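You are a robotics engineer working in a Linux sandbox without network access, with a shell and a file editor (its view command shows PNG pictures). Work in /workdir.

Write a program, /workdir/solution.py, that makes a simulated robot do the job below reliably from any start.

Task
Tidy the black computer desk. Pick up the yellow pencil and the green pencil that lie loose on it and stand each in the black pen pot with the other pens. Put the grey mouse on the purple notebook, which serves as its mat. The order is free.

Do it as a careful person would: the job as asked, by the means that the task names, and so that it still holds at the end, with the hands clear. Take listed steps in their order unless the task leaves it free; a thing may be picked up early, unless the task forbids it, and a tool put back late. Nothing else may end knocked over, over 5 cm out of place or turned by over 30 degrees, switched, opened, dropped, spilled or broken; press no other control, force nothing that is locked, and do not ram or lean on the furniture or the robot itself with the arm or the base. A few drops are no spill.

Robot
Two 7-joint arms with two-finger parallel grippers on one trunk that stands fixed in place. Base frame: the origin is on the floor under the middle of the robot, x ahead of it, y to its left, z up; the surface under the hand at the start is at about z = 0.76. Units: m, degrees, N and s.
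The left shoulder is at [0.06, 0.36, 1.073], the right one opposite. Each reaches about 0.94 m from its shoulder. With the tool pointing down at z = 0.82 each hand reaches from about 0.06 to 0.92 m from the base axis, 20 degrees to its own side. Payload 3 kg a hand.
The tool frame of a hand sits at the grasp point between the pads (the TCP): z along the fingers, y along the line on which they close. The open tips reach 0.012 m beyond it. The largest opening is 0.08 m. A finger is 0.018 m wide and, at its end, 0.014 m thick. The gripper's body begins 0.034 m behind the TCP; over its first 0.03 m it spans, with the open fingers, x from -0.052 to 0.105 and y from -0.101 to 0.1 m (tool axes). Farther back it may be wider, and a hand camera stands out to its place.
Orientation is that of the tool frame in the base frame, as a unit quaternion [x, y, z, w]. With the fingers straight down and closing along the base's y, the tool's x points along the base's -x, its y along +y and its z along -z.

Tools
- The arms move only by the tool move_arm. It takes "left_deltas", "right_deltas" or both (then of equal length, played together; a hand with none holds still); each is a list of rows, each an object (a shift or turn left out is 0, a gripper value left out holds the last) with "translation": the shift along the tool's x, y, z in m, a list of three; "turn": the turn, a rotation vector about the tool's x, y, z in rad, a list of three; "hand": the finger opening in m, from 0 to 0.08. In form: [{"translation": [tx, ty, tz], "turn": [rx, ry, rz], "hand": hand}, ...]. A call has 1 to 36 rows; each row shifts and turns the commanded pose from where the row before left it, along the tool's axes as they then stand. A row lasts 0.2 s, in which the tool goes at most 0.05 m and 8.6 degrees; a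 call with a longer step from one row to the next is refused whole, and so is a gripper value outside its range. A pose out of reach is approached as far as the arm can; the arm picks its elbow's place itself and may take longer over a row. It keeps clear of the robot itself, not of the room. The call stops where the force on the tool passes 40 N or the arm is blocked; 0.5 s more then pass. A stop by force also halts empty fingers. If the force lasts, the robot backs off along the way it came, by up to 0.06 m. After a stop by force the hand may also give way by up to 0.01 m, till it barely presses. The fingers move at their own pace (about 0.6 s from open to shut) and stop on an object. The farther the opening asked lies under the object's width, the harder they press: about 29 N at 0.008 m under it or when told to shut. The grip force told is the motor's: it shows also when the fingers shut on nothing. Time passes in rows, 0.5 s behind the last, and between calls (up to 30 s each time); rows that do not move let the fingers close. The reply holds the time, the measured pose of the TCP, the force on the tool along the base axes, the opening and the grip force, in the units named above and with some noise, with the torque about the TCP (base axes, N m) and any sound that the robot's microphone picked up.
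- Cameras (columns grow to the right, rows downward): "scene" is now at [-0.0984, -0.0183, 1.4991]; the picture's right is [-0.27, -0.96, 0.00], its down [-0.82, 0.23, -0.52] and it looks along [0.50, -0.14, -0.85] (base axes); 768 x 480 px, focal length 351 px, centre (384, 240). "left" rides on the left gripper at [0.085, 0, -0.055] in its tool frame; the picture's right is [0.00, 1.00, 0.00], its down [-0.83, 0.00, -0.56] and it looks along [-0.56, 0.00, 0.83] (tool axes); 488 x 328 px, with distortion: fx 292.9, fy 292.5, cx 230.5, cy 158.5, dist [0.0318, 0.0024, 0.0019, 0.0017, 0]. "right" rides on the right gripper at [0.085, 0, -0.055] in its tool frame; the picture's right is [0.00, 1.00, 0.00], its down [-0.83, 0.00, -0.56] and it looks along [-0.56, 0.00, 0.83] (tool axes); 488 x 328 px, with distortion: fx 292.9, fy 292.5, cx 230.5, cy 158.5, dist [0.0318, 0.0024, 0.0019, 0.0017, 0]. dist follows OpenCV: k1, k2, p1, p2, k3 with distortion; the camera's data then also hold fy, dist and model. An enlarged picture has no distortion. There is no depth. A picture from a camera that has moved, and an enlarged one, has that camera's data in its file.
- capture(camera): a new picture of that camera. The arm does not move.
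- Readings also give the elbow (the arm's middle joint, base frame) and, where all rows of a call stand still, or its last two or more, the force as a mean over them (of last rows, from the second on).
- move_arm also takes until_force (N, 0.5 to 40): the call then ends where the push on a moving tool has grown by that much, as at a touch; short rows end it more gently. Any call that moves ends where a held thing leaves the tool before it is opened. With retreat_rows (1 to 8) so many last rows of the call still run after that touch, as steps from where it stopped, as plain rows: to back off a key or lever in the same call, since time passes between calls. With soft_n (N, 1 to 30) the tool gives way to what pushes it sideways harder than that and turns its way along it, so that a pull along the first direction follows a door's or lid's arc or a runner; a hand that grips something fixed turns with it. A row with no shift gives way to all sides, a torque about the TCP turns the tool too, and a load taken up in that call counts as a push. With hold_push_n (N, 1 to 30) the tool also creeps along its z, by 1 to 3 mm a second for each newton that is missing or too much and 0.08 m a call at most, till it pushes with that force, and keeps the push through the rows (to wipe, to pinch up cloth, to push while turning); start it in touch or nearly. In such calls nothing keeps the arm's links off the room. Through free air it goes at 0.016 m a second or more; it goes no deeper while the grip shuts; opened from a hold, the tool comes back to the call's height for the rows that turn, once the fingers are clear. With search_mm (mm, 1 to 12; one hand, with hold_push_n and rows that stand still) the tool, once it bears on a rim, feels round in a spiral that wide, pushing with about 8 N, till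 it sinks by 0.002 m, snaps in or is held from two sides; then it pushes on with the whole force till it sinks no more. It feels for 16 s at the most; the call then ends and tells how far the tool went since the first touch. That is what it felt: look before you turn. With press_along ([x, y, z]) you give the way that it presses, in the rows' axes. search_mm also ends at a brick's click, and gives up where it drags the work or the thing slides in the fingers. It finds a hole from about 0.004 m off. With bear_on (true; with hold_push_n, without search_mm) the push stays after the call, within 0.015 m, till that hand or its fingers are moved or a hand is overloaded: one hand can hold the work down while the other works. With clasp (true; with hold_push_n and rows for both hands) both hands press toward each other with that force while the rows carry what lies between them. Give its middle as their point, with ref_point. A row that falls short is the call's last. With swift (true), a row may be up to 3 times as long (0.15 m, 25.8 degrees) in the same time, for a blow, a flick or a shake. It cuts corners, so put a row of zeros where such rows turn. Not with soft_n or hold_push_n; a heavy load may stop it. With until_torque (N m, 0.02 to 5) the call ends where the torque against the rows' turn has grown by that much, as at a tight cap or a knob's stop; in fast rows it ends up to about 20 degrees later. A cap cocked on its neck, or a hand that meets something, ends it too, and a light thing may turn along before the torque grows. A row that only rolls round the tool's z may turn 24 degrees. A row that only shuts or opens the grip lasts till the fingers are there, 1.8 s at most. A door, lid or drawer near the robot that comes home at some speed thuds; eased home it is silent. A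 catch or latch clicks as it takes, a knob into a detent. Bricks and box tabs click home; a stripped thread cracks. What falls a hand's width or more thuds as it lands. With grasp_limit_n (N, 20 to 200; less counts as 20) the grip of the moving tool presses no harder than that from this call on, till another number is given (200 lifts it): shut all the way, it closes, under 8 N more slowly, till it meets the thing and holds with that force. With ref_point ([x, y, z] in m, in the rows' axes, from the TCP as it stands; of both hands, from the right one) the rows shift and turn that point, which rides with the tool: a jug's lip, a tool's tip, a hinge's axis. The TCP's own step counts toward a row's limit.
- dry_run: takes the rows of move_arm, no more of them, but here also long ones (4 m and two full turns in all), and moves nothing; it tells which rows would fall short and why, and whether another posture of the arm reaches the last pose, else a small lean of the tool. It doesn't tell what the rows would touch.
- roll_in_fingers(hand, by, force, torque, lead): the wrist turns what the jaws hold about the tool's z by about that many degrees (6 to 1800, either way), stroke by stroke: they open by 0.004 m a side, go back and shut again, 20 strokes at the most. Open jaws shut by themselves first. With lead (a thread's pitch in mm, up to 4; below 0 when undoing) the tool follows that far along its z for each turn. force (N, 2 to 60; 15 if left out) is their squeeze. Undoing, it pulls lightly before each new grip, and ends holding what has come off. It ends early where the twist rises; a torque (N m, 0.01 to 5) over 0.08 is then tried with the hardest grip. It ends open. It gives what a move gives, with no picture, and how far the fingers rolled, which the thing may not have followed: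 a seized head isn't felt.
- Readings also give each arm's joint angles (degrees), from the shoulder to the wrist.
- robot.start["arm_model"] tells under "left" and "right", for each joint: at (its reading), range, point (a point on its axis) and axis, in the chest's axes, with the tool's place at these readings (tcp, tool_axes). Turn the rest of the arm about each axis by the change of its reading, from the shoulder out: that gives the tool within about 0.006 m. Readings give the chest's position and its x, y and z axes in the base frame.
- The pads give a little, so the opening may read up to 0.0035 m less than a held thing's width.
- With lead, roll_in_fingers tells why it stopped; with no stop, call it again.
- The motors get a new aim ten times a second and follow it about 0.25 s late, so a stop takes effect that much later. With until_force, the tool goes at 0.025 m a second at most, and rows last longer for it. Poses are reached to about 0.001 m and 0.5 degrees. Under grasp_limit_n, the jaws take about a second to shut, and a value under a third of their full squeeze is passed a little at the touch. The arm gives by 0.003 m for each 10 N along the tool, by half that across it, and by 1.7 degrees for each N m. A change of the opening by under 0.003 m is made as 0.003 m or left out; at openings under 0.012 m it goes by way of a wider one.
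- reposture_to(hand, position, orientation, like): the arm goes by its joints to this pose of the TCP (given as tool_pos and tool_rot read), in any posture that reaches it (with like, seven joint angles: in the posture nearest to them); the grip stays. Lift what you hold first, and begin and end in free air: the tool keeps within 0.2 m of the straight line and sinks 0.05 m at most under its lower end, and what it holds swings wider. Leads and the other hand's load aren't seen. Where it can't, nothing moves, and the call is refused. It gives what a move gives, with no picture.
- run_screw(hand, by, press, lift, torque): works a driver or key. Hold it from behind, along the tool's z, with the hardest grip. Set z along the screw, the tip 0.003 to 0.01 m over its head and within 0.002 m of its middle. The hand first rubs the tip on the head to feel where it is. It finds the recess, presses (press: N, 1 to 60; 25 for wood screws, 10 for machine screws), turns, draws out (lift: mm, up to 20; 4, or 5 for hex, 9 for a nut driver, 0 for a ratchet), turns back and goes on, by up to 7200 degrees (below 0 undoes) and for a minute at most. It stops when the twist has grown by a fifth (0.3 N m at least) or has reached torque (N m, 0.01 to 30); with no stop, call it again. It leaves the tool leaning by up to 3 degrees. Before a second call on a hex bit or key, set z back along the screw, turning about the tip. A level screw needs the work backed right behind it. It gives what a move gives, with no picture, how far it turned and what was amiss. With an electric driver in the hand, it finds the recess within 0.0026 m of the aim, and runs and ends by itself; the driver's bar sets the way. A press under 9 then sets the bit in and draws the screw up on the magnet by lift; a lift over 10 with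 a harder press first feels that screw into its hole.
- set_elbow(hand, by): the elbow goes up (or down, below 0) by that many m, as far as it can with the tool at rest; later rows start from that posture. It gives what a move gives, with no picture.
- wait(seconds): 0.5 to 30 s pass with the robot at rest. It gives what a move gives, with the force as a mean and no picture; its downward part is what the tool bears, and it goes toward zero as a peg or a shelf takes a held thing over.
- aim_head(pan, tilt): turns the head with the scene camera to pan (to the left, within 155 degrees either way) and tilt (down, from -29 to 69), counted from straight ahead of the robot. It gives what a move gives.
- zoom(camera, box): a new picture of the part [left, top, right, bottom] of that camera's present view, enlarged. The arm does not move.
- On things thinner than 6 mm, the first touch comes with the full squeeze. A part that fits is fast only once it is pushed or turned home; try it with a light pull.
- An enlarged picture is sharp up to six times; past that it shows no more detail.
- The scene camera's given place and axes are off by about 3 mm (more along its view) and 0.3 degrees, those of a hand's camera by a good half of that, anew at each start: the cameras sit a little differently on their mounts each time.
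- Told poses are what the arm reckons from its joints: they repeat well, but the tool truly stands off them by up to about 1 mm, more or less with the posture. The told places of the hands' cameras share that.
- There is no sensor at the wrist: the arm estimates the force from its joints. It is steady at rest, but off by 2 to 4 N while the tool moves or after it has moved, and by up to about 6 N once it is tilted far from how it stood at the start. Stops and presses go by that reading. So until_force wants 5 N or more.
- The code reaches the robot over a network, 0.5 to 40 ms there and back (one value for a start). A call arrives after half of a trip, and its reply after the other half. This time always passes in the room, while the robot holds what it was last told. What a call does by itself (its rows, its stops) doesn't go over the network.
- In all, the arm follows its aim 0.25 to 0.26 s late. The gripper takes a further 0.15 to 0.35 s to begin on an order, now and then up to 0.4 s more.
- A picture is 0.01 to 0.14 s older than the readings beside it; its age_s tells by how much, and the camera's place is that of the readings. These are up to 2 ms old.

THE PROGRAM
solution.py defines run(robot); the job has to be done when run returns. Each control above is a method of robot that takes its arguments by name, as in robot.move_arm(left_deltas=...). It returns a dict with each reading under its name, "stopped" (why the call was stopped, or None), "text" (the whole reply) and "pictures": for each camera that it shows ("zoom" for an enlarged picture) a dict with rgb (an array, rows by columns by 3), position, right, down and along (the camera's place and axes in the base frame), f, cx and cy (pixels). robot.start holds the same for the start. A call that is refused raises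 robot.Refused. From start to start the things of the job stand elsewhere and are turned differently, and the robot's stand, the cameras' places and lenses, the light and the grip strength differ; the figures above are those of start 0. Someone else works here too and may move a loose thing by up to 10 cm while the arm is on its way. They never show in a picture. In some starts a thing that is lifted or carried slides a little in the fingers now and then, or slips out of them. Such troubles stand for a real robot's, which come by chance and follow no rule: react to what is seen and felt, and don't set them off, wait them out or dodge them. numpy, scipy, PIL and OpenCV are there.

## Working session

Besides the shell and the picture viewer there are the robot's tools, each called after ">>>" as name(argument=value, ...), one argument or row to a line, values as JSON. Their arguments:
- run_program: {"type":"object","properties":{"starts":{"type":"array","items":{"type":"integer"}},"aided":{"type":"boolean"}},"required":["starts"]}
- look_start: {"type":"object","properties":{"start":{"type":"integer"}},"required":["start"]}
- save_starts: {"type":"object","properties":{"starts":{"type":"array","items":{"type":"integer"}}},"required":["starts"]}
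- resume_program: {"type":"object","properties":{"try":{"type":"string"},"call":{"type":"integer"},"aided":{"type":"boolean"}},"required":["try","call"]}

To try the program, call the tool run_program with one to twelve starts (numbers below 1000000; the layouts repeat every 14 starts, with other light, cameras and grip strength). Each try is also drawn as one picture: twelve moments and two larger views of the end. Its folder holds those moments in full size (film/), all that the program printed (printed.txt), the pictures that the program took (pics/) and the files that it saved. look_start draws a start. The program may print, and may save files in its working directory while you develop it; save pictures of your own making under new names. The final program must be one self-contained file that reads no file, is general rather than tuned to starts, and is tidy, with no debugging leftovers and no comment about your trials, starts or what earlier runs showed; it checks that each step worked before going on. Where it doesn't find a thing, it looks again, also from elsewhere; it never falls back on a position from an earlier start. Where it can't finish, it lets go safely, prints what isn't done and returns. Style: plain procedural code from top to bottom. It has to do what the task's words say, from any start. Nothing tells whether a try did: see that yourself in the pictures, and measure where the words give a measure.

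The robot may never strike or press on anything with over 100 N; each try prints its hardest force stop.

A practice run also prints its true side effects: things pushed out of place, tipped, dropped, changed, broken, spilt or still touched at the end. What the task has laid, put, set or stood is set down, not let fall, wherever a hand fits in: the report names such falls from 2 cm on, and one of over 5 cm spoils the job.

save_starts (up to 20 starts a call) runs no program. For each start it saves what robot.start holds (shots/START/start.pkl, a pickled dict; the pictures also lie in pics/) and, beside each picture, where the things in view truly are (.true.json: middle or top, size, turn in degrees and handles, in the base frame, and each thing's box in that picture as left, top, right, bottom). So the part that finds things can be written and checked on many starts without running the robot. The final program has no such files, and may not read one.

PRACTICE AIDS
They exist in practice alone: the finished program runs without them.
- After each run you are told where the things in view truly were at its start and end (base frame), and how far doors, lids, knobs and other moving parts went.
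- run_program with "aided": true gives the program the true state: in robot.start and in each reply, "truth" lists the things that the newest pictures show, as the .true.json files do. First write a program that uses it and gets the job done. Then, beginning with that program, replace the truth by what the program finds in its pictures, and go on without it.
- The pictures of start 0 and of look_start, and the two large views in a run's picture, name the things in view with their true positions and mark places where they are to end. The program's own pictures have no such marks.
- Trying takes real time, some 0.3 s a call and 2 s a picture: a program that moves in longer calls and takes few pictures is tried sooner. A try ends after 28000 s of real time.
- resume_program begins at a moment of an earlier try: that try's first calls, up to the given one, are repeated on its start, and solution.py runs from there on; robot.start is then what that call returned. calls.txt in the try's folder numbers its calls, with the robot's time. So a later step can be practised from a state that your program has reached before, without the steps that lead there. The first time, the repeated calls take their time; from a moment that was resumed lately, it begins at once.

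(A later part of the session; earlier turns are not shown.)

```bash
cd /workdir/dev; cat p3_see.py p4_find.py
```

```text
# ---------------------------------------------------------------- pictures

def camera_axes(picture):
    return np.array([picture["right"], picture["down"], picture["along"]], float)


def project(picture, points):
    """Pixel places (column, row) of base-frame points; far outside the picture for points it cannot show."""
    local = (points - picture["position"]) @ camera_axes(picture).T
    depth = np.maximum(local[..., 2], 1e-3)
    x, y = np.clip(local[..., 0] / depth, -3, 3), np.clip(local[..., 1] / depth, -3, 3)
    k1, k2, p1, p2, k3 = picture.get("dist", np.zeros(5))
    r = np.minimum(x * x + y * y, 2)
    gain = 1 + r * (k1 + r * (k2 + r * k3))
    x, y = x * gain + 2 * p1 * x * y + p2 * (r + 2 * x * x), y * gain + p1 * (r + 2 * y * y) + 2 * p2 * x * y
    pixels = np.stack([picture["cx"] + picture["f"] * x, picture["cy"] + picture.get("fy", picture["f"]) * y], -1)
    return np.where(local[..., 2:] > 0.01, pixels - 0.5, -1e4)


def rays(picture, pixels):
    matrix = np.array([[picture["f"], 0, picture["cx"]], [0, picture.get("fy", picture["f"]), picture["cy"]], [0, 0, 1]])
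    flat = cv2.undistortPoints(np.reshape(pixels, (-1, 1, 2)) + 0.5, matrix, np.array(picture.get("dist", np.zeros(5))))
    return unit(np.c_[flat[:, 0], np.ones(len(flat))] @ camera_axes(picture))


def at_height(picture, points, z):
    """Where the lines of sight through these points meet the height z."""
    sight = points - picture["position"]
    return picture["position"] + sight * ((z - picture["position"][2]) / sight[..., 2:])


def pick(image, pixels):
    """The values of an image at pixel places; 0 outside it."""
    flat = pixels.astype(np.float32).reshape(-1, 2)
    rows = np.pad(flat, ((0, -len(flat) % 1024), (0, 0))).reshape(-1, 1024, 2)
    values = cv2.remap(np.asarray(image, np.float32), rows, None, cv2.INTER_LINEAR)
    return values.reshape((-1,) + image.shape[2:])[:len(flat)].reshape(pixels.shape[:-1] + image.shape[2:])


def sample(picture, image, points):
    """The values of an image of the picture's size at base-frame points."""
    return pick(image, project(picture, points))


def blur(image, sigma):
    return cv2.GaussianBlur(np.asarray(image, np.float32), (0, 0), sigma)


def hsv(rgb):
    """Hue (degrees), saturation and value (0 to 1)."""
    return np.moveaxis(cv2.cvtColor(np.asarray(rgb, np.float32) / 255, cv2.COLOR_RGB2HSV), -1, 0)


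def hue_near(hue, middle, width):
    return ramp(np.abs((hue - middle + 180) % 360 - 180), 1.25 * width, 0.75 * width)


def refine(score, start, steps):
    """Climb from start to the nearest peak of a score."""
    start = np.asarray(start, float)
    result = optimize.minimize(lambda x: -score(x), start, method="Nelder-Mead",
                               options={"initial_simplex": np.vstack([start, start + np.diag(steps)]),
                                        "xatol": 1e-4, "fatol": 1e-4})
    return result.x, -result.fun


def posed(poses, points):
    """Points of a thing's own frame in the base frame, for each pose (x, y, yaw) of the thing."""
    poses = np.asarray(poses, float)
    return placed(poses * [1, 1, 0], turn(UP, poses[..., 2]), points)


def outline(half, count):
    """Points round a rectangle, and the outward normals there."""
    t = (np.arange(count) + 0.5) / count * 2 - 1
    one = np.ones(count)
    points = np.vstack([np.c_[one, t], np.c_[-one, t], np.c_[t, one], np.c_[t, -one]])
    return points * half, np.trunc(points)


# ---------------------------------------------------------------- finding the desk by its monitor

def find_desk(picture):
    """The desk's middle and yaw, from the violet screen that stands on it, or None."""
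    hue, saturation, value = hsv(blur(picture["rgb"], 1))
    violet = hue_near(hue, 249, 15) * ramp(saturation, 0.2, 0.35) * ramp(value, 0.15, 0.25)
    labels, count = ndimage.label(ndimage.binary_opening(violet > 0.5, iterations=2))
    if not count:
        return None
    pixels = np.argwhere(labels == 1 + np.argmax(np.bincount(labels.ravel())[1:]))[:, ::-1]
    sight = rays(picture, pixels.mean(0))[0]
    middle = np.array([0, (SCREEN_BOTTOM + SCREEN_TOP) / 2])
    if len(pixels) < 500 or sight[2] > -0.1:
        return None
    edge, normals = outline(np.array([SCREEN_WIDTH, SCREEN_TOP - SCREEN_BOTTOM]) / 2, 14)

    def contrast(poses, image, reach):
        inner, outer = (sample(picture, image, posed(poses, np.c_[np.zeros(len(edge)), middle + edge + s * normals]))
                        for s in (-reach, reach))
        return np.mean(inner * (1 - outer), -1)

    guess = at_height(picture, picture["position"] + sight, middle[1])
    offsets = np.arange(-0.24, 0.25, 0.02)
    poses = np.r_[guess[:2], yaw_of(sight)] + grid(offsets, offsets, np.radians(np.arange(-75, 76, 5)))
    scores = contrast(poses, blur(violet, 2), 0.02)
    fits = []
    for pose in poses[np.argsort(-scores)[:6]]:
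        for reach in (0.012, 0.005):
            image = blur(violet, 0.5 * reach * picture["f"] / norm(guess - picture["position"]))
            pose, score = refine(lambda x: contrast(x, image, reach), pose, [reach, reach, 3 * reach])
        fits.append((score, *pose))
    score, *pose = max(fits)
    log("desk", np.round(pose, 3), round(score, 2))  #DBG
    if score < 0.42:
        return None
    return {"at": posed(pose, np.array([[*-SCREEN_ON_DESK, DESK_Z]]))[0], "yaw": pose[2]}


# ---------------------------------------------------------------- finding things in pictures

def prepare(picture, load=None):
    """Add to a picture its colours with the cast taken out, and the part that neither robot nor monitor hides."""
    rgb = blur(picture["rgb"], 0.7)
    _, saturation, value = hsv(rgb)
    grey = (saturation < 0.22) & (value > 0.1) & (value < 0.85)
    cast = np.median(rgb[grey] / rgb[grey].mean(1, keepdims=True), 0) if grey.mean() > 0.05 else 1
    picture["colour"] = rgb / cast
    picture["hsv"] = hsv(picture["colour"])
    picture["light"] = np.log(picture["colour"].mean(2) + 12)
    clear = np.ones(rgb.shape[:2], np.uint8)
    corners = grid(*[[-1, 1]] * 3)
    shapes = [out_of(frame, box_points(-half, half, 0.03)) for frame, half in solids()[:1] if "desk" in world]
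    for side in SIDES:
        shapes += [placed(*tool(side), (high + low + corners * (high - low)) / 2)
                   for low, high in hand_boxes(now[side + "_width"])]
        centres, radii = arm_balls(side, joints(side)[None])
        base = [(shoulder(side) - drop * UP, 0.09) for drop in (0, 0.08, 0.16, 0.24)]
        shapes += [centre + radius * unit(grid(*[[-1, 0, 1]] * 3)) for centre, radius in [*zip(centres[0], radii[:-4]), *base]]
    if load:
        shapes.append(placed(*tool(load["side"]), load["points"]))
    for shape in shapes:
        sight = shape - picture["position"]
        ahead = shape[sight @ picture["along"] > np.maximum(0.35 * norm(sight), 0.011)]
        if len(ahead):
            cv2.fillConvexPoly(clear, cv2.convexHull(project(picture, ahead).astype(np.int32)), 0)
    picture["clear"] = clear.astype(np.float32)
    return picture


def likeness(picture, colour):
    """How much each pixel looks like a colour, from 0 to 1."""
    hue, saturation, value = picture["hsv"]
    if colour == "white":
        return ramp(saturation, 0.25, 0.15) * ramp(value / np.median(value), 1.4, 1.9)
    if colour in ("black", "silver"):
        light = picture["light"]
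        glint = ramp(cv2.morphologyEx(light, cv2.MORPH_TOPHAT, np.ones((11, 11))), 0.2, 0.7) * ramp(light - np.median(light), 0, 0.3)
        dark = cv2.morphologyEx(np.minimum(light, np.median(light) + 0.2), cv2.MORPH_BLACKHAT, np.ones((35, 35)))
        return ramp(saturation, 0.5, 0.35) * np.maximum(glint, ramp(dark, 0.25, 0.7) * (colour == "black"))
    middle, width, least = {"yellow pencil": (53, 14, 0.3), "green pencil": (112, 24, 0.2), "purple": (284, 26, 0.1),
                            "red": (2, 16, 0.4), "blue": (219, 15, 0.35)}[colour]
    return hue_near(hue, middle, width) * ramp(saturation, 0.7 * least, 1.3 * least) * ramp(value, 0.08, 0.16)


def pixel_size(picture, place):
    return norm(place - picture["position"]) / picture["f"]


def on_desk(place, margin):
    return box_distance(into(world["desk"], place)[..., :2], DESK_SIZE / 2) < margin


def desk_map(height, cell, margin=0.05):
    """A grid of points over the desk."""
    half = DESK_SIZE / 2 + margin
    x, y = (np.arange(-h, h, cell) for h in half)
    return out_of(world["desk"], grid(x, y, [height])).reshape(len(x), len(y), 3)


def best_matches(views, points, weights, cell, count, turns):
    """The poses (x, y, yaw) on the desk at which weighted points of a thing gather most from (picture, image) pairs."""
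    places, fine = desk_map(points[0, 2] - DESK_Z, cell), desk_map(points[0, 2] - DESK_Z, cell / 2)
    flat = cv2.resize(sum(sample(*view, fine) for view in views), places.shape[1::-1], interpolation=cv2.INTER_AREA)
    reach = int(norm(points[:, :2]).max() / cell) + 2
    scores = []
    for yaw in turns:
        kernel = np.zeros((2 * reach + 1,) * 2, np.float32)
        cells = np.round((points @ turn(UP, yaw).T)[:, :2] / cell).astype(int) + reach
        np.add.at(kernel, tuple(cells.T), weights)
        scores.append(cv2.filter2D(flat, -1, kernel, borderType=cv2.BORDER_CONSTANT))
    best, which = np.max(scores, 0), np.argmax(scores, 0)
    peaks = np.argwhere((best == ndimage.maximum_filter(best, int(0.04 / cell))) & (best > 0))
    peaks = peaks[np.argsort(-best[tuple(peaks.T)])[:count]]
    return [np.r_[places[i, j, :2], world["desk"]["yaw"] + turns[which[i, j]]] for i, j in peaks]


def level(points, height):
    return np.c_[points, np.full(len(points), DESK_Z + height)]


def as_thing(pose, floor=0.0):
    return {"at": np.r_[pose[:2], DESK_Z + floor], "yaw": pose[2]}


def pose_of(thing):
    return np.r_[thing["at"][:2], thing["yaw"]]


def floor_at(place):
    """How high above the desk a thing at this place lies."""
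    for name, top in (("notebook", SIZE["notebook"][2]), ("keyboard", 0.022)):
        if name in world and box_distance(into(world[name], place)[:2], SIZE[name][:2] / 2) < 0:
            return top
    return 0.0


def find_notebook(*pictures, guess=None):
    """The notebook: a purple oblong. A guess is kept to unless the pictures speak against it."""
    half, top = SIZE["notebook"][:2] / 2, SIZE["notebook"][2]
    views = []
    for picture in pictures:
        purple, glare = likeness(picture, "purple"), ramp(picture["hsv"][2], 0.55, 0.75)
        views.append((picture, blur((purple - (1 - purple) * (1 - glare)) * picture["clear"], 1.5)))
    inside = grid(np.linspace(-0.95, 0.95, 20), np.linspace(-0.95, 0.95, 15)) * half
    edge, normals = outline(half, 16)
    points = level(np.vstack([inside, edge - 0.003 * normals, edge + 0.003 * normals]), top)
    weights = np.r_[np.ones(len(inside)), np.full(len(edge), 1.5), np.full(len(edge), -1.5)]
    weights /= np.abs(weights).sum()

    def fit(pose):
        return np.clip(sum(sample(*view, posed(pose, points)) for view in views), -1, 1) @ weights

    for pose in best_matches(views, points, weights, 0.006, 1, np.radians(np.arange(0, 180, 5))):
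        pose, score = refine(fit, pose, [0.005, 0.005, 0.05])
        log("notebook fit", round(score, 2), guess and round(fit(pose_of(guess)), 2)); DBGV["n"] = score, guess and fit(pose_of(guess))  #DBG
        if guess and norm(pose[:2] - guess["at"][:2]) < 0.027:
            break
        if score > (max(0.2, fit(pose_of(guess)) + 0.15) if guess else 0.45):
            return as_thing(pose) | {"score": score}
    return guess


def find_keyboard(picture, guess=None):
    """The keyboard: a light frame round a field of keys. With a guess, only that is refined."""
    half = SIZE["keyboard"][:2] / 2
    edge, normals = outline(half - 0.008, 24)
    edge = edge + 0.008 * normals
    rise = 0.014 + 0.04 * edge[:, 0]
    if guess:
        poses = [pose_of(guess)]
    else:
        scale = pixel_size(picture, world["desk"]["at"])
        detail = blur(np.abs(picture["light"] - blur(picture["light"], 0.004 / scale)).clip(0, 0.2), 0.004 / scale)
        inside = grid(np.linspace(-0.9, 0.9, 8), np.linspace(-0.97, 0.97, 24)) * half
        points = level(np.vstack([inside, edge + 0.018 * normals]), 0.02)
        weights = np.r_[np.ones(len(inside)) / len(inside), -0.7 * np.ones(len(edge)) / len(edge)]
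        poses = best_matches([(picture, (detail - 0.03) * picture["clear"])], points, weights, 0.005, 1, np.radians(np.arange(-90, 90, 3)))

    def contrast(pose, reach):
        pairs = posed(pose, np.vstack([level(edge + s * normals, rise) for s in (-reach, reach)])).reshape(pose.shape[:-1] + (2, -1, 3))
        light, clear = sample(picture, picture["light"], pairs), sample(picture, picture["clear"], pairs).min(-2)
        drift = norm(pose[..., :2] - guess["at"][:2]) if guess else 0
        return np.sum(np.clip((light[..., 0, :] - light[..., 1, :]) / 0.4, -0.3, 1) * clear, -1) / len(edge) - 50 * drift ** 2

    for pose in poses:
        near = pose + grid(np.arange(-0.015, 0.016, 0.003), np.arange(-0.015, 0.016, 0.003), np.arange(-0.04, 0.05, 0.02))
        pose = near[np.argmax(contrast(near, 0.003))]
        pose, score = refine(lambda x: contrast(x, 0.002), pose, [0.002, 0.002, 0.01])
        if score > (0.05 if guess else 0.5):
            return as_thing(pose) | {"score": score}
    return None


def mouse_shell():
    """Points on the mouse in its own frame (x to its front), ring by ring."""
    x = np.array([-0.056, -0.052, -0.046, -0.034, -0.02, -0.005, 0.032, 0.044, 0.051, 0.056])
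    y = np.array([0.002, 0.015, 0.023, 0.030, 0.0315, 0.0305, 0.027, 0.023, 0.016, 0.002])
    x, y = np.r_[x, x], np.r_[y, -y]
    return np.vstack([np.c_[long * x + ahead, wide * y, z - fall * x] for long, wide, ahead, z, fall in MOUSE_RINGS])


def hull_outline(points):
    """Evenly spaced places round the hull of points in a plane, and the outward normals there."""
    hull = cv2.convexHull(points.astype(np.float32), clockwise=False)[:, 0].astype(float)
    sides = np.roll(hull, -1, 0) - hull
    way = np.r_[0, np.cumsum(norm(sides))]
    stations = np.arange(64) / 64 * way[-1]
    index = np.searchsorted(way[:-1], stations, "right") - 1
    along = unit(sides[index])
    return hull[index] + along * (stations - way[index])[:, None], along[:, ::-1] * [1, -1]


def mouse_edge(picture, image, mouse, reach):
    """The step in an image across the outline of a mouse, the step along it, and where that outline shows."""
    edge, normals = hull_outline(project(picture, out_of(mouse, mouse_shell())))
    normals = normals * reach / pixel_size(picture, mouse["at"])
    pairs = edge + np.array([-normals, normals, normals[:, ::-1] * [1, -1], normals[:, ::-1] * [-1, 1]])
    values = pick(image, pairs)
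    return values[0] - values[1], values[2] - values[3], pick(picture["clear"], pairs[:2]).min(0)


def find_mouse(picture):
    """The mouse: a smooth grey oval with a dark wheel."""
    grey = picture["light"] - 1.2 * ramp(picture["hsv"][1], 0.12, 0.3)

    def fit(mouse, reach):
        across, _, clear = mouse_edge(picture, grey, mouse, reach)
        return np.mean(np.tanh(across / 0.3) * clear)

    def looks(mouse):
        """Credit for a dark wheel, less what the shell lacks in evenness."""
        shell = sample(picture, grey, out_of(mouse, grid(np.linspace(-0.04, 0, 9), np.linspace(-0.014, 0.014, 7), [0.034])))
        wheel = sample(picture, picture["light"], out_of(mouse, grid(np.linspace(0.022, 0.036, 5), [-0.002, 0, 0.002], [0.03])))
        return 0.3 * np.clip(np.median(shell) - np.percentile(wheel, 20), 0, 0.6) - 2 * max(np.std(shell) - 0.12, 0)

    edge, normals = hull_outline(mouse_shell()[:, :2])
    points = level(np.vstack([edge * 0.8, edge * 0.5, edge + 0.008 * normals, edge + 0.014 * normals]), 0.022)
    relative = np.clip(grey - np.median(picture["light"]), -0.2, 0.9) * picture["clear"]
    matches = best_matches([(picture, relative)], points, np.repeat([1, -1], 2 * len(edge)), 0.004, 4, np.radians(np.arange(0, 180, 10)))
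    best = {"score": 0.75}
    for pose in [match + [0, 0, flip] for match in matches for flip in (0, np.pi)]:
        for reach in (0.006, 0.002):
            floor = floor_at(as_thing(pose)["at"])
            pose, score = refine(lambda x: fit(as_thing(x, floor), reach), pose, [reach, reach, 25 * reach])
        mouse = as_thing(pose, floor)
        best = max(best, mouse | {"score": score + looks(mouse)}, key=lambda found: found["score"])
    return best if "at" in best else None


def mouse_still_there(picture):
    """Whether a close picture shows the mouse's outline, light on dark or dark on glare, where it was last seen."""
    mouse, scores = world["mouse"], []
    steps = np.linspace(-0.004, 0.004, 5)
    for change in grid(steps, steps, [-0.05, 0, 0.05]):
        across, along, clear = mouse_edge(picture, picture["light"], as_thing(pose_of(mouse) + change, mouse["at"][2] - DESK_Z), 0.0015)
        across = np.abs(ndimage.uniform_filter1d(across, 5, mode="wrap"))
        along = ndimage.uniform_filter1d(np.abs(along), 3, mode="wrap")
        scores.append(np.sum(np.maximum(across - along, 0) / (across + along + 0.05) * clear) / max(clear.sum(), 24))
    log("mouse there", round(max(scores), 2)); DBGV["m"] = max(scores)  #DBG
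    return max(scores) > 0.42


def paint_of(picture, name):
    """How much of a pencil's colour each pixel holds; a blurred picture spreads this but keeps its sum."""
    return likeness(picture, name) * np.ptp(picture["colour"], axis=2) * picture["clear"]


def trace_pencil(picture, name, a, b):
    """Follow a pencil's paint, and any glare on it, near the line from a to b. Gives its ends and its share of the way."""
    paint, paleness = paint_of(picture, name), picture["colour"].min(2) / 255
    for _ in range(3):
        axis = unit(b - a)
        across = unit(np.cross(axis, (a + b) / 2 - picture["position"]))
        s = np.arange(-0.06, norm(b - a) + 0.06, 0.0005)
        t = np.linspace(-0.011, 0.011, 45)
        strip, pale = (sample(picture, image, a + s[:, None, None] * axis + t[:, None] * across) for image in (paint, paleness))
        between = (s > 0) & (s < norm(b - a))
        deepest = np.percentile(strip.max(1)[between], 80)
        tinted = strip.max(1) > max(12, 0.25 * deepest)
        glare = ramp(pale, 0.55, 0.8) * ramp(pale - pale[:, [0, -1]].max(1, keepdims=True), 0.15, 0.3) * tinted[:, None]
        strip = np.maximum(strip, deepest * ndimage.grey_opening(glare, (50, 1)))
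        amount = strip.sum(1)
        usual = np.percentile(amount[between], 80)
        on = (amount > 0.35 * usual) & (amount < 1.8 * usual) & tinted
        labels, count = ndimage.label(ndimage.binary_closing(ndimage.binary_opening(on, np.ones(6)), np.ones(50)))
        if not count:
            return None
        on &= labels == 1 + np.argmax(np.bincount(labels)[1:])
        line = np.polyfit(s[on], strip[on] @ t / amount[on], 1, w=np.minimum(amount[on], usual) ** 2)
        a, b = (a + end * axis + np.polyval(line, end) * across for end in s[on][[0, -1]])
    narrow = np.median(amount[on] / strip[on].max(1)) * (t[1] - t[0]) < 0.013
    return (a, b, np.sum(on) * 0.0005 / max(norm(b - a), 1e-3)) if narrow else None


def find_paint(picture, name):
    """Where a pencil's paint begins and ends, the eraser's side first, as if it lay on the desk."""
    along = np.linspace(-0.066, 0.066, 45)
    points = level(grid(along, [0, -0.011, 0.011]), PENCIL_TOP)
    weights = np.tile([1, -0.7, -0.7], len(along)) / len(along)
    paint = likeness(picture, name) * picture["clear"]
    for pose in best_matches([(picture, paint)], points, weights, 0.003, 3, np.radians(np.arange(0, 180, 3))):
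        found = trace_pencil(picture, name, *posed(pose, level(np.array([[-0.069, 0], [0.069, 0]]), PENCIL_TOP)))
        if not found or not 0.11 < norm(found[1] - found[0]) < 0.175 or found[2] < 0.7:
            continue
        if not on_desk((found[0] + found[1]) / 2, 0.01):
            continue
        ends = np.array(found[:2])
        beyond = ends[:, None] + (ends - ends[::-1])[:, None] * np.linspace(0.09, 0.155, 6)[:, None]
        colour = sample(picture, picture["colour"], beyond)
        pink = np.mean(1.4 * colour[..., 0] - colour[..., 1], 1)
        return ends if pink[0] > pink[1] else ends[::-1]
    return None


def as_pencil(paint):
    """A pencil from the ends of its paint."""
    middle = paint.mean(0) - (PENCIL_TOP - PENCIL_RADIUS) * UP
    return {"ends": middle + np.outer([0, PENCIL_LENGTH] - PAINT.mean(), unit(paint[1] - paint[0])), "paint": paint}


def track_pencil(picture, name, near):
    """A pencil's ends from a close view of one of them, or None if it no longer lies where it was seen."""
    ends = world[name]["ends"]
    top = (PENCIL_TOP - PENCIL_RADIUS) * UP
    paint = (ends[0] + np.outer(PAINT, unit(ends[1] - ends[0])) + top)[[near, 1 - near]]
    found = trace_pencil(picture, name, *paint)
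    if not found or norm(found[1] - found[0]) < 0.04 or norm(found[0] - paint[0]) > 0.012:
        return None
    along = unit(found[1] - found[0]) * (-1 if near else 1)
    if along @ unit(ends[1] - ends[0]) < 0.99:
        return None
    return found[0] - top + np.outer([0, PENCIL_LENGTH] - PAINT[near], along)


def held_pencil(pictures, load):
    """The near and far end of a held pencil in tool axes, or None.

    The hand's own pictures show its long edges as a fan of lines; where these meet is the way that it points.
    """
    place, rotation = tool(load["side"])
    eye, axes = pictures[0]["position"], CAMERA_AXES @ rotation.T
    rows, columns, middle = np.linspace(-0.33, 0.33, 110)[:, None], np.linspace(-0.11, 0.11, 265), -0.17
    paints = [likeness(picture, load["name"]) for picture in pictures]
    edges = [norm(cv2.Sobel(blur(np.sqrt(picture["colour"]), 1), cv2.CV_32F, 1, 0, ksize=1)) * cv2.dilate(blur(paint, 2), np.ones((1, 11)))
             for picture, paint in zip(pictures, paints)]

    def gather(images, points):
        return np.max([sample(picture, image, points) for picture, image in zip(pictures, images)], 0)

    def sharpness(x):
        fan = np.stack(np.broadcast_arrays(columns * (1 - x[0] * rows) + x[1] * rows, rows + middle, 1.0), -1)
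        strip = gather(edges, eye + 0.1 * fan @ axes)
        return np.sum(np.mean(strip / (strip.mean(1, keepdims=True) + 0.01), 0) ** 2)

    tries = grid(np.arange(-1.6, 0.9, 0.08), [-0.012, 0, 0.012])
    (taper, slope), _ = refine(sharpness, max(tries, key=sharpness), [0.04, 0.005])
    along = -unit(np.array([slope, 1 + taper * middle, taper]) @ CAMERA_AXES)
    steps = np.arange(-0.025, 0.08, 0.0005)
    facing = unit(np.cross(along, np.cross(CAMERA_AT - load["grip"], along)))
    line = load["grip"] + 0.003 * facing + steps[:, None] * along
    on = np.median(gather(paints, placed(place, rotation, line[:, None] + grid([0], [-0.0015, 0, 0.0015], [0]))), 1) > 0.4
    on = ndimage.binary_closing(ndimage.binary_opening(on, np.ones(4)), np.ones(16))
    if on.sum() < 50:
        return None
    bare = (PAINT[0], PENCIL_LENGTH - PAINT[1])[load["near"]]
    return load["grip"] + np.outer(steps[on][0] - bare + np.array([0, PENCIL_LENGTH]), along)
```

```bash
cd /workdir/dev; cat p6b_carry.py p7_pencil.py p9_run.py
```

```text
# ---------------------------------------------------------------- taking up and setting down

def take_up(robot, side, load, opening):
    """Shut the fingers and lift a little. Returns whether the load came along; if not, the hand is open and clear."""
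    set_fingers(robot, side, 0)
    log("shut", now[side + "_width"], now[side + "_grip_force"])  #DBG
    if abs(now[side + "_width"] - load["width"]) < 0.003 + 0.1 * load["width"]:
        shift(robot, side, 0.02 * UP, 0.005)
        if holds(side, load):
            return True
    log("missed", load["name"], now[side + "_width"])  #DBG
    set_fingers(robot, side, opening)
    shift(robot, side, 0.07 * UP)
    return False


def note_left(load):
    """Note a load as lying right under the hand, where it has been set down or lost."""
    place, rotation = tool(load["side"])
    foot, yaw = place + rotation @ load["foot"], yaw_of(rotation @ load["axes"][:, 0])
    thing = as_thing(np.r_[foot[:2], yaw], floor_at(foot))
    if load["name"] in PENCILS:
        thing = {"ends": thing["at"] + PENCIL_RADIUS * UP + np.outer([-0.5, 0.5], PENCIL_LENGTH * heading(yaw))}
    world[load["name"]] = thing


def placings(load, feet, yaws, costs, skip=()):
    """Chains that set a load down level, with its middle over these places."""
    rotations = turn(UP, yaws) @ load["axes"].T
    places = feet - rotations @ load["foot"]
    gap = hand_gap(places, rotations, hand_points(load["width"] + 0.017, load), names(load) + skip)
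    return stack(places, rotations, np.where(gap > 0.01, costs + 4 * shortfall(gap, 0.035), np.inf), [0.03 * UP])


def on_free_desk(load, side, goal):
    """Placings on the bare desk, where that arm can take the load up again, best near its goal."""
    feet = desk_map(0, 0.025, -0.06).reshape(-1, 3)
    feet = feet[thing_gap(feet, names(load)) > 0.045]
    reach = norm((feet - shoulder(side))[:, :2])
    costs = 30 * np.maximum(reach - 0.62, 0) + 20 * np.maximum(0.4 - reach, 0) + 4 * norm(feet - goal)
    yaws = np.arange(12) * np.pi / 6
    feet, costs, yaws = np.repeat(feet, len(yaws), 0), np.repeat(costs, len(yaws)), np.tile(yaws, len(feet))
    points = placed(feet, turn(UP, yaws), (load["points"] - load["foot"]) @ load["axes"])
    return placings(load, feet, yaws, np.where(on_desk(points, -0.03).all(1), costs, np.inf))


def set_down(robot, load):
    """Lower a load from just above its place till it stands, let go and lift the hand off."""
    side = load["side"]
    place, rotation = tool(side)
    foot = place + rotation @ load["foot"]
    place = place - (foot[2] - DESK_Z) * UP
    glide(robot, side, [(place + (floor_at(foot) + 0.018) * UP, rotation)], 0.005, until_force=9)
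    for floor in (floor_at(foot), 0):
        if touch_down(robot, side, place + (floor - 0.003) * UP, rotation) > 0.001:
            break
    note_left(load)
    set_fingers(robot, side, min(load["width"] + 0.017, WIDE_OPEN))
    shift(robot, side, 0.07 * UP)


def lay_aside(robot, load, side, goal):
    """Set a load down on the bare desk, for that arm to take on to its goal; failing that, right below."""
    for near in (middle_of(goal), tool(load["side"])[0]):
        if go_to(robot, load["side"], on_free_desk(load, side, near), load, names(load)) is not None:
            break
    if holds(load["side"], load):
        set_down(robot, load)
    else:
        note_left(load)


# ---------------------------------------------------------------- the pencils

def locate_pencil(robot, side, name):
    """Look closely at a pencil; from two sides if it may lie on something."""
    picture = locate(robot, side, name)
    if not picture:
        return False
    first = world[name]
    length = norm(first["paint"][1] - first["paint"][0])
    gap = thing_gap(np.linspace(*first["ends"], 20), (name,)).min()
    log("lies", round(length, 4), round(gap, 4))  #DBG
    if gap > 0.002 and abs(length - np.ptp(PAINT)) < 0.005:
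        return True
    if look_aslant(robot, side, middle_of(name), 0.28, 0.55, [picture["position"]]):
        other = capture(robot, side)
        paint = find_paint(other, name)
        if paint is not None and norm(paint.mean(0) - middle_of(name)) < 0.04:
            paint = min(paint, paint[::-1], key=lambda ends: norm(ends - first["paint"]).sum())
            heights = DESK_Z + PENCIL_TOP + np.arange(0, 0.1, 0.001)[:, None, None]
            here, there = at_height(picture, first["paint"], heights), at_height(other, paint, heights)
            steps = np.argmin(norm(here - there), 0)
            world[name] = as_pencil(here[np.where(steps > 4, steps, 0), [0, 1]])
            seen(name, world[name]); log("raised", steps)  #DBG
    return True


def pencil_grasps(name):
    """Chains for grasps near either end of a pencil, the fingers reaching down to what it lies on; and which end."""
    ends = world[name]["ends"]
    choice = grid([0, 1], [0, 0.01, 0.05], np.radians([10, 0, 20, 35]), [0, -0.004, 0.004, -0.007, 0.007])
    near, tilt, aside = choice[:, 0].astype(int), choice[:, 2:3], choice[:, 3:]
    along = unit(ends[1 - near] - ends[near])
    across = unit(np.cross(along, UP))
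    above = np.cross(across, along)
    fingers = np.sin(tilt) * along - np.cos(tilt) * above
    rotations = np.stack([np.cross(across, fingers), across, fingers], -1)
    corner = ends[near] + (np.where(near, 0.012, 0.007) + choice[:, 1])[:, None] * along - PENCIL_RADIUS * above
    places = corner + aside * across - rotations @ np.array([-FINGER_HALF_WIDTH, 0, FINGERTIP])
    raised = corner[:, 2:] > DESK_Z + 0.005
    points = np.vstack([finger_points(PENCIL_OPENING), hand_points(PENCIL_OPENING)])
    gap = hand_gap(places + 0.014 * raised * UP, rotations, points, (name,))
    costs = near + np.minimum(400 * choice[:, 1], 6) + 8 * np.abs(tilt[:, 0] - np.radians(10)) + 5 * shortfall(gap, 0.008)
    costs += 2 * raised[:, 0] + 3 * ~on_desk(corner, -0.01) + 6e4 * aside[:, 0] ** 2
    return stack(places, rotations, np.where(gap > 0, costs, np.inf), [0.1 * UP, 0.025 * UP]), near


def rollings(name):
    """Chains that put the shut fingertips on a pencil and roll it aside, out to where one of its ends is free."""
    ends = world[name]["ends"]
    share, sign, cover, flip, tilt = grid([0.2, 0.4, 0.6, 0.8], [-1, 1], [0.002, 0.005, 0.009, 0.013], [-1, 1], [0, 0.2, -0.2]).T[..., None]
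    along = unit((ends[1] - ends[0]) * [1, 1, 0])
    aside = sign * np.cross(along, UP)
    rotations = turn(aside, tilt[:, 0]) @ np.stack(np.broadcast_arrays(flip * np.cross(UP, along), flip * along, -UP), -1)
    top = ends[0] + share * (ends[1] - ends[0]) + (PENCIL_RADIUS + 0.014 * np.abs(tilt)) * UP
    start = top + (FINGER_HALF_WIDTH - cover) * aside - FINGERTIP * rotations[..., 2]
    places = np.stack([start + 0.1 * UP, start + 0.022 * UP, start, start + (2 * cover + 0.003) * aside], 1)
    rotations = np.repeat(rotations[:, None], places.shape[1], 1)
    gap = hand_gap(places, rotations, np.vstack([finger_points(0), hand_points(0)]), (name,)).min(1)
    rolled = np.linspace(*ends, 12) + ((cover + 0.002) * aside)[:, None]
    room = thing_gap(rolled, (name,))
    free_end = np.maximum(room[:, :3].min(1), room[:, -3:].min(1))
    costs = 10 * shortfall(free_end, 0.028) + 2 * shortfall(room.min(1), 0.004).clip(0, 2) + 2 * shortfall(gap, 0.003)
    costs += 3 * ~on_desk(rolled, -0.012).all(1) + 4 * np.abs(tilt[:, 0]) - 0.2 * np.abs(share[:, 0] - 0.5)
    return places, rotations, np.where(gap > -0.004, costs, np.inf)


def roll_out(robot, side, name):
    """Roll a pencil a little way out from where the fingers do not fit round it."""
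    set_fingers(robot, side, 0)
    places, rotations, _ = chains = rollings(name)
    way = go_to(robot, side, chains, skip=(name,))
    log("nudge", way, way is not None and chains[2][way].round(2))  #DBG
    if way is not None:
        (_, above, start, end), rotation = places[way], rotations[way, 0]
        for offset in np.outer([0, 0.002, 0.004], unit(end - start)):
            glide(robot, side, [(above + offset, rotation)], 0.01)
            if touch_down(robot, side, start + offset - 0.002 * UP, rotation) < 0.0055:
                place = tool(side)[0] - 0.002 * UP
                glide(robot, side, [(place, rotation), (place + end - start - 2 * offset, rotation)], 0.002)
                break
        shift(robot, side, 0.08 * UP)
    set_fingers(robot, side, PENCIL_OPENING)


def pencil_load(side, name, near, ends):
    """A held pencil, by the end that is gripped and by its near and far end in tool axes."""
    along = unit(ends[1] - ends[0])
    above = unit(np.cross([0, 1, 0], along))
    return {"name": name, "side": side, "width": 0.007, "near": near, "ends": ends, "points": np.linspace(*ends, 12),
            "grip": ends[0] - along * ends[0, 0] / along[0], "foot": ends.mean(0) - PENCIL_RADIUS * above,
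            "axes": np.stack([along, np.cross(above, along), above], 1)}


def grasped(side, name, near, place, rotation):
    """The load that a hand has once it shuts on a pencil at this pose."""
    return pencil_load(side, name, near, (world[name]["ends"][[near, 1 - near]] - place) @ rotation * [1, 0, 1])


def reach_for(robot, side, name, chains, near):
    """Bring the fingers over a pencil, look again and lower them round it. Returns the load to be, or why there is none."""
    grasp = go_to(robot, side, chains, skip=(name,))
    if grasp is None:
        return "no room"
    glide(robot, side, [(chains[0][grasp, 1], chains[1][grasp, 1])], 0.015)
    picture = capture(robot, side)
    ends = track_pencil(picture, name, near[grasp])
    seen(name, None if ends is None else {"ends": ends})  #DBG
    outcome = "moved"
    if ends is not None:
        world[name] = {"ends": ends}
        if "keyboard" in world:
            world["keyboard"] = find_keyboard(picture, world["keyboard"]) or world["keyboard"]
        places, rotations, costs = pencil_grasps(name)[0]
        alike = np.flatnonzero((norm(places[:, -1] - places[grasp, -1]) < 0.015) & (rotations[:, -1, :, 2] @ rotations[grasp, -1, :, 2] > 0.999))
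        log("grasp", grasp, alike[np.argmin(costs[alike])], costs[grasp].round(2), costs[alike].min().round(2), costs.min().round(2))  #DBG
        grasp = alike[np.argmin(costs[alike])]
        place, rotation, outcome = places[grasp, -1], rotations[grasp, -1], "no room"
        if np.isfinite(costs[grasp]):
            glide(robot, side, [(places[grasp, 1], rotation)], 0.005)
            if touch_down(robot, side, place - 0.001 * UP, rotation) < 0.0055:
                return grasped(side, name, near[grasp], *tool(side))
    shift(robot, side, 0.08 * UP)
    return outcome


def pick_pencil(robot, side, name):
    """Pick a pencil up by one end, unless only the other arm reaches it. Returns the load, or None."""
    set_fingers(robot, side, PENCIL_OPENING)
    cramped = 0
    for _ in range(8):
        if not locate_pencil(robot, side, name):
            break
        chains, near = pencil_grasps(name)
        if not postures_for(side, chains, (name, "other arm")) and pencil_arm(name) != side:
            break
        if cramped > 1 or chains[2].min() > 7:
            roll_out(robot, side, name)
            cramped = 0
            continue
        outcome = reach_for(robot, side, name, chains, near)
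        if outcome == "no room":
            cramped += 1
        elif outcome != "moved":
            return outcome if take_up(robot, side, outcome, PENCIL_OPENING) else None
    return None


def check_hold(robot, load):
    """See how the pencil sits in the fingers, and correct the load if it has slid. Returns whether it had."""
    data = camera_now(robot, load["side"])
    pictures = [enlarge(robot, load["side"], data["position"] + data["along"] + np.outer(rows, data["down"]))
                for rows in ((-0.52, -0.12), (-0.13, 0.27), (0.2, 0.55))]
    ends = held_pencil(pictures, load)
    inhand(load); log("held", None if ends is None else ((ends - load["ends"]) * 1000).round().tolist())  #DBG
    if ends is None or norm(ends[1] - load["ends"][1]) < 0.007:
        return False
    load.update(pencil_load(load["side"], load["name"], load["near"], ends))
    return True


def free_lines(avoid):
    """Lines along which a pencil goes into the pot clear of the pens, to rest on the rim: feet, ways up and costs."""
    centre = world["pot"]["at"] * [1, 1, 0]
    feet, outward = disc(POT_BORE - 0.012, 0.003), heading(np.arange(48) * np.pi / 24)
    feet, outward = np.repeat(feet, len(outward), 0), np.tile(outward, (len(feet), 1))
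    span = (POT_BORE - PENCIL_RADIUS) * outward - feet
    leaning, skew = np.sum(span * outward, 1), norm(np.cross(span, outward))
    steady = (leaning > 0.012) & (leaning < 0.045) & (skew < 0.5 * leaning)
    feet, outward, span, leaning, skew = (part[steady] for part in (feet, outward, span, leaning, skew))
    feet = centre + feet + POT_FLOOR * UP
    resting, going = (unit(span - back * outward + (POT_RIM - POT_FLOOR) * UP) for back in (0, 0.008))
    reach = np.linspace(0, 0.19, 28)[:, None]
    points = np.concatenate([feet[:, None] + reach * direction[:, None] for direction in (going, resting)], 1)
    gaps = [segment_distance(points, *ends).min(1) - STICKS[colour][1] for colour, ends in world["pot"].get("sticks", {}).items()]
    gaps += [norm(points - point).min(1) for point in avoid]
    gap = np.min(gaps + [np.full(len(feet), 0.03)], 0) - PENCIL_RADIUS
    costs = 8 * shortfall(gap, 0.014) + 25 * np.abs(leaning - 0.02) + skew / leaning
    marks, left, best = np.c_[feet, 0.03 * outward], costs.copy(), []
    for _ in range(40):
        best.append(np.argmin(left))
        left[norm(marks - marks[best[-1]]) < 0.007] = np.inf
    DBGV["line"] = np.repeat(gap[best], 24)  #DBG
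    return feet[best], going[best], costs[best]


def insertions(load, avoid=()):
    """Chains that lower a held pencil into the pot."""
    rolls = np.arange(24) * np.pi / 12
    feet, ups, costs = (np.repeat(part, len(rolls), 0) for part in free_lines(avoid))
    near, far = load["ends"]
    rotations = turn(ups, np.resize(rolls, len(ups))) @ swing(unit(near - far), ups)
    places = feet - rotations @ far
    sticks = world["pot"].get("sticks", {})
    rim = world["pot"]["at"] * [1, 1, 0] + POT_RIM * UP + (POT_RADIUS - 0.003) * heading(np.arange(24) * np.pi / 12)
    around = np.vstack([rim] + [np.linspace(ends.mean(0), ends[1], 9) for ends in sticks.values()])
    radii = np.r_[np.full(len(rim), 0.003), np.repeat([STICKS[colour][1] for colour in sticks], 9)]
    local = (around - places[:, None]) @ rotations
    close = np.min([(box_distance(local - (low + high) / 2, (high - low) / 2) - radii).min(1)
                    for low, high in hand_boxes(PENCIL_OPENING)], 0)
    points = hand_points(PENCIL_OPENING)
    gap = np.min([hand_gap(places + rise * ups, rotations, points, ("pot", load["name"])) for rise in (0, 0.1, 0.19)], 0)
    costs = costs + 5 * shortfall(close, 0.012) + 3 * shortfall(gap, 0.03)
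    DBGV.update(close=close, gap=gap)  #DBG
    return stack(places, rotations, np.where((close > -0.002) & (gap > 0.008), costs, np.inf), [0.19 * ups, 0.1 * ups])


def stand_pencil(robot, load):
    """Lower a held pencil into the pot and let go of it there. Returns whether it got that far."""
    side, blocked = load["side"], []
    check_hold(robot, load)
    for _ in range(6):
        chains = insertions(load, blocked)
        way = go_to(robot, side, chains, load, names(load))
        if way is None:
            return False
        (over, _, seat), rotation = chains[0][way], chains[1][way, 0]
        up = unit(over - seat)
        log("insert", {k: round(float(v[way]), 4) for k, v in DBGV.items() if len(k) > 1}, "lean", np.degrees(np.arccos(up[2])).round(1), "cost", chains[2][way].round(2), chains[2].min().round(2))  #DBG
        if check_hold(robot, load):
            continue
        if not pot_has_moved(robot, load):
            stopped = glide(robot, side, [(seat + 0.018 * up, rotation)], 0.005, until_force=8)
            log("lowered", stopped, now[side + "_force"])  #DBG
            if holds(side, load):
                touch_down(robot, side, tool(side)[0] - 0.021 * up, rotation)
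            short = (tool(side)[0] - seat) @ up
            inhand(load)  #DBG
            if not holds(side, load) or short < 0.025 and not pot_has_moved(robot, load):
                set_fingers(robot, side, PENCIL_OPENING)
                shift(robot, side, 0.07 * up, 0.01)
                return True
            blocked.append(tool(side)[0] + rotation @ load["ends"][1])
            glide(robot, side, [(over, rotation)], 0.01)
        if not holds(side, load) or not study_pot(robot, side, load):
            break
    return False


def pencil_arm(name):
    """The arm that can best take a pencil from where it lies to the pot, or else one that can at least take it up."""
    ranked, skip = [], (name, "other arm")
    chains, near = pencil_grasps(name)
    for side in SIDES:
        for cost, grasp, _ in postures_for(side, chains, skip)[:1]:
            load = grasped(side, name, near[grasp], chains[0][grasp, -1], chains[1][grasp, -1])
            onward = min(least_cost(side, insertions(load), skip), 16)
            ranked.append((cost + onward - 2 * (side == world["pot"].get("side")), side))
    log("arms", name, [(round(float(c), 1), s) for c, s in ranked])  #DBG
    return min(ranked)[1] if ranked else nearest_side(middle_of(name))[0]


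def tidy_pencil(robot, name):
    """One try at standing a pencil in the pot."""
    if not all(thing in world or search(robot, thing) for thing in ("pot", name)):
        return
    rest_both(robot)
    side = pencil_arm(name)
    if world["pot"].get("side") != side and not study_pot(robot, side) or in_pot(name):
        return
    load = pick_pencil(robot, side, name)
    if not load:
        return
    if not stand_pencil(robot, load) and holds(side, load):
        lay_aside(robot, load, nearest_side(middle_of("pot"))[0], "pot")
        return
    note_left(load)
    study_pot(robot, side)


def in_pot(name):
    return name in world.get("pot", {}).get("sticks", {})


# ---------------------------------------------------------------- the job

def run(robot):
    now.update({key: value for key, value in robot.start.items() if key != "pictures"})
    learn_arms(robot.start)
    if not survey(robot):
        print("Nothing is done: the desk was not found.")
        return
    for _ in range(3):
        for name in sorted(2 * PENCILS, reverse=True):
            if not in_pot(name):
                log("=== try", name)  #DBG
                tidy_pencil(robot, name)
        for _ in range(3):
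            if not on_mat():
                log("=== try mouse")  #DBG
                tidy_mouse(robot)
    rest_both(robot)
    left = [f"the {name} is not in the pot" for name in PENCILS if not in_pot(name)]
    left += [] if on_mat() else ["the mouse is not on the notebook"]
    print("Not done: " + "; ".join(left) + "." if left else "All done.")
```

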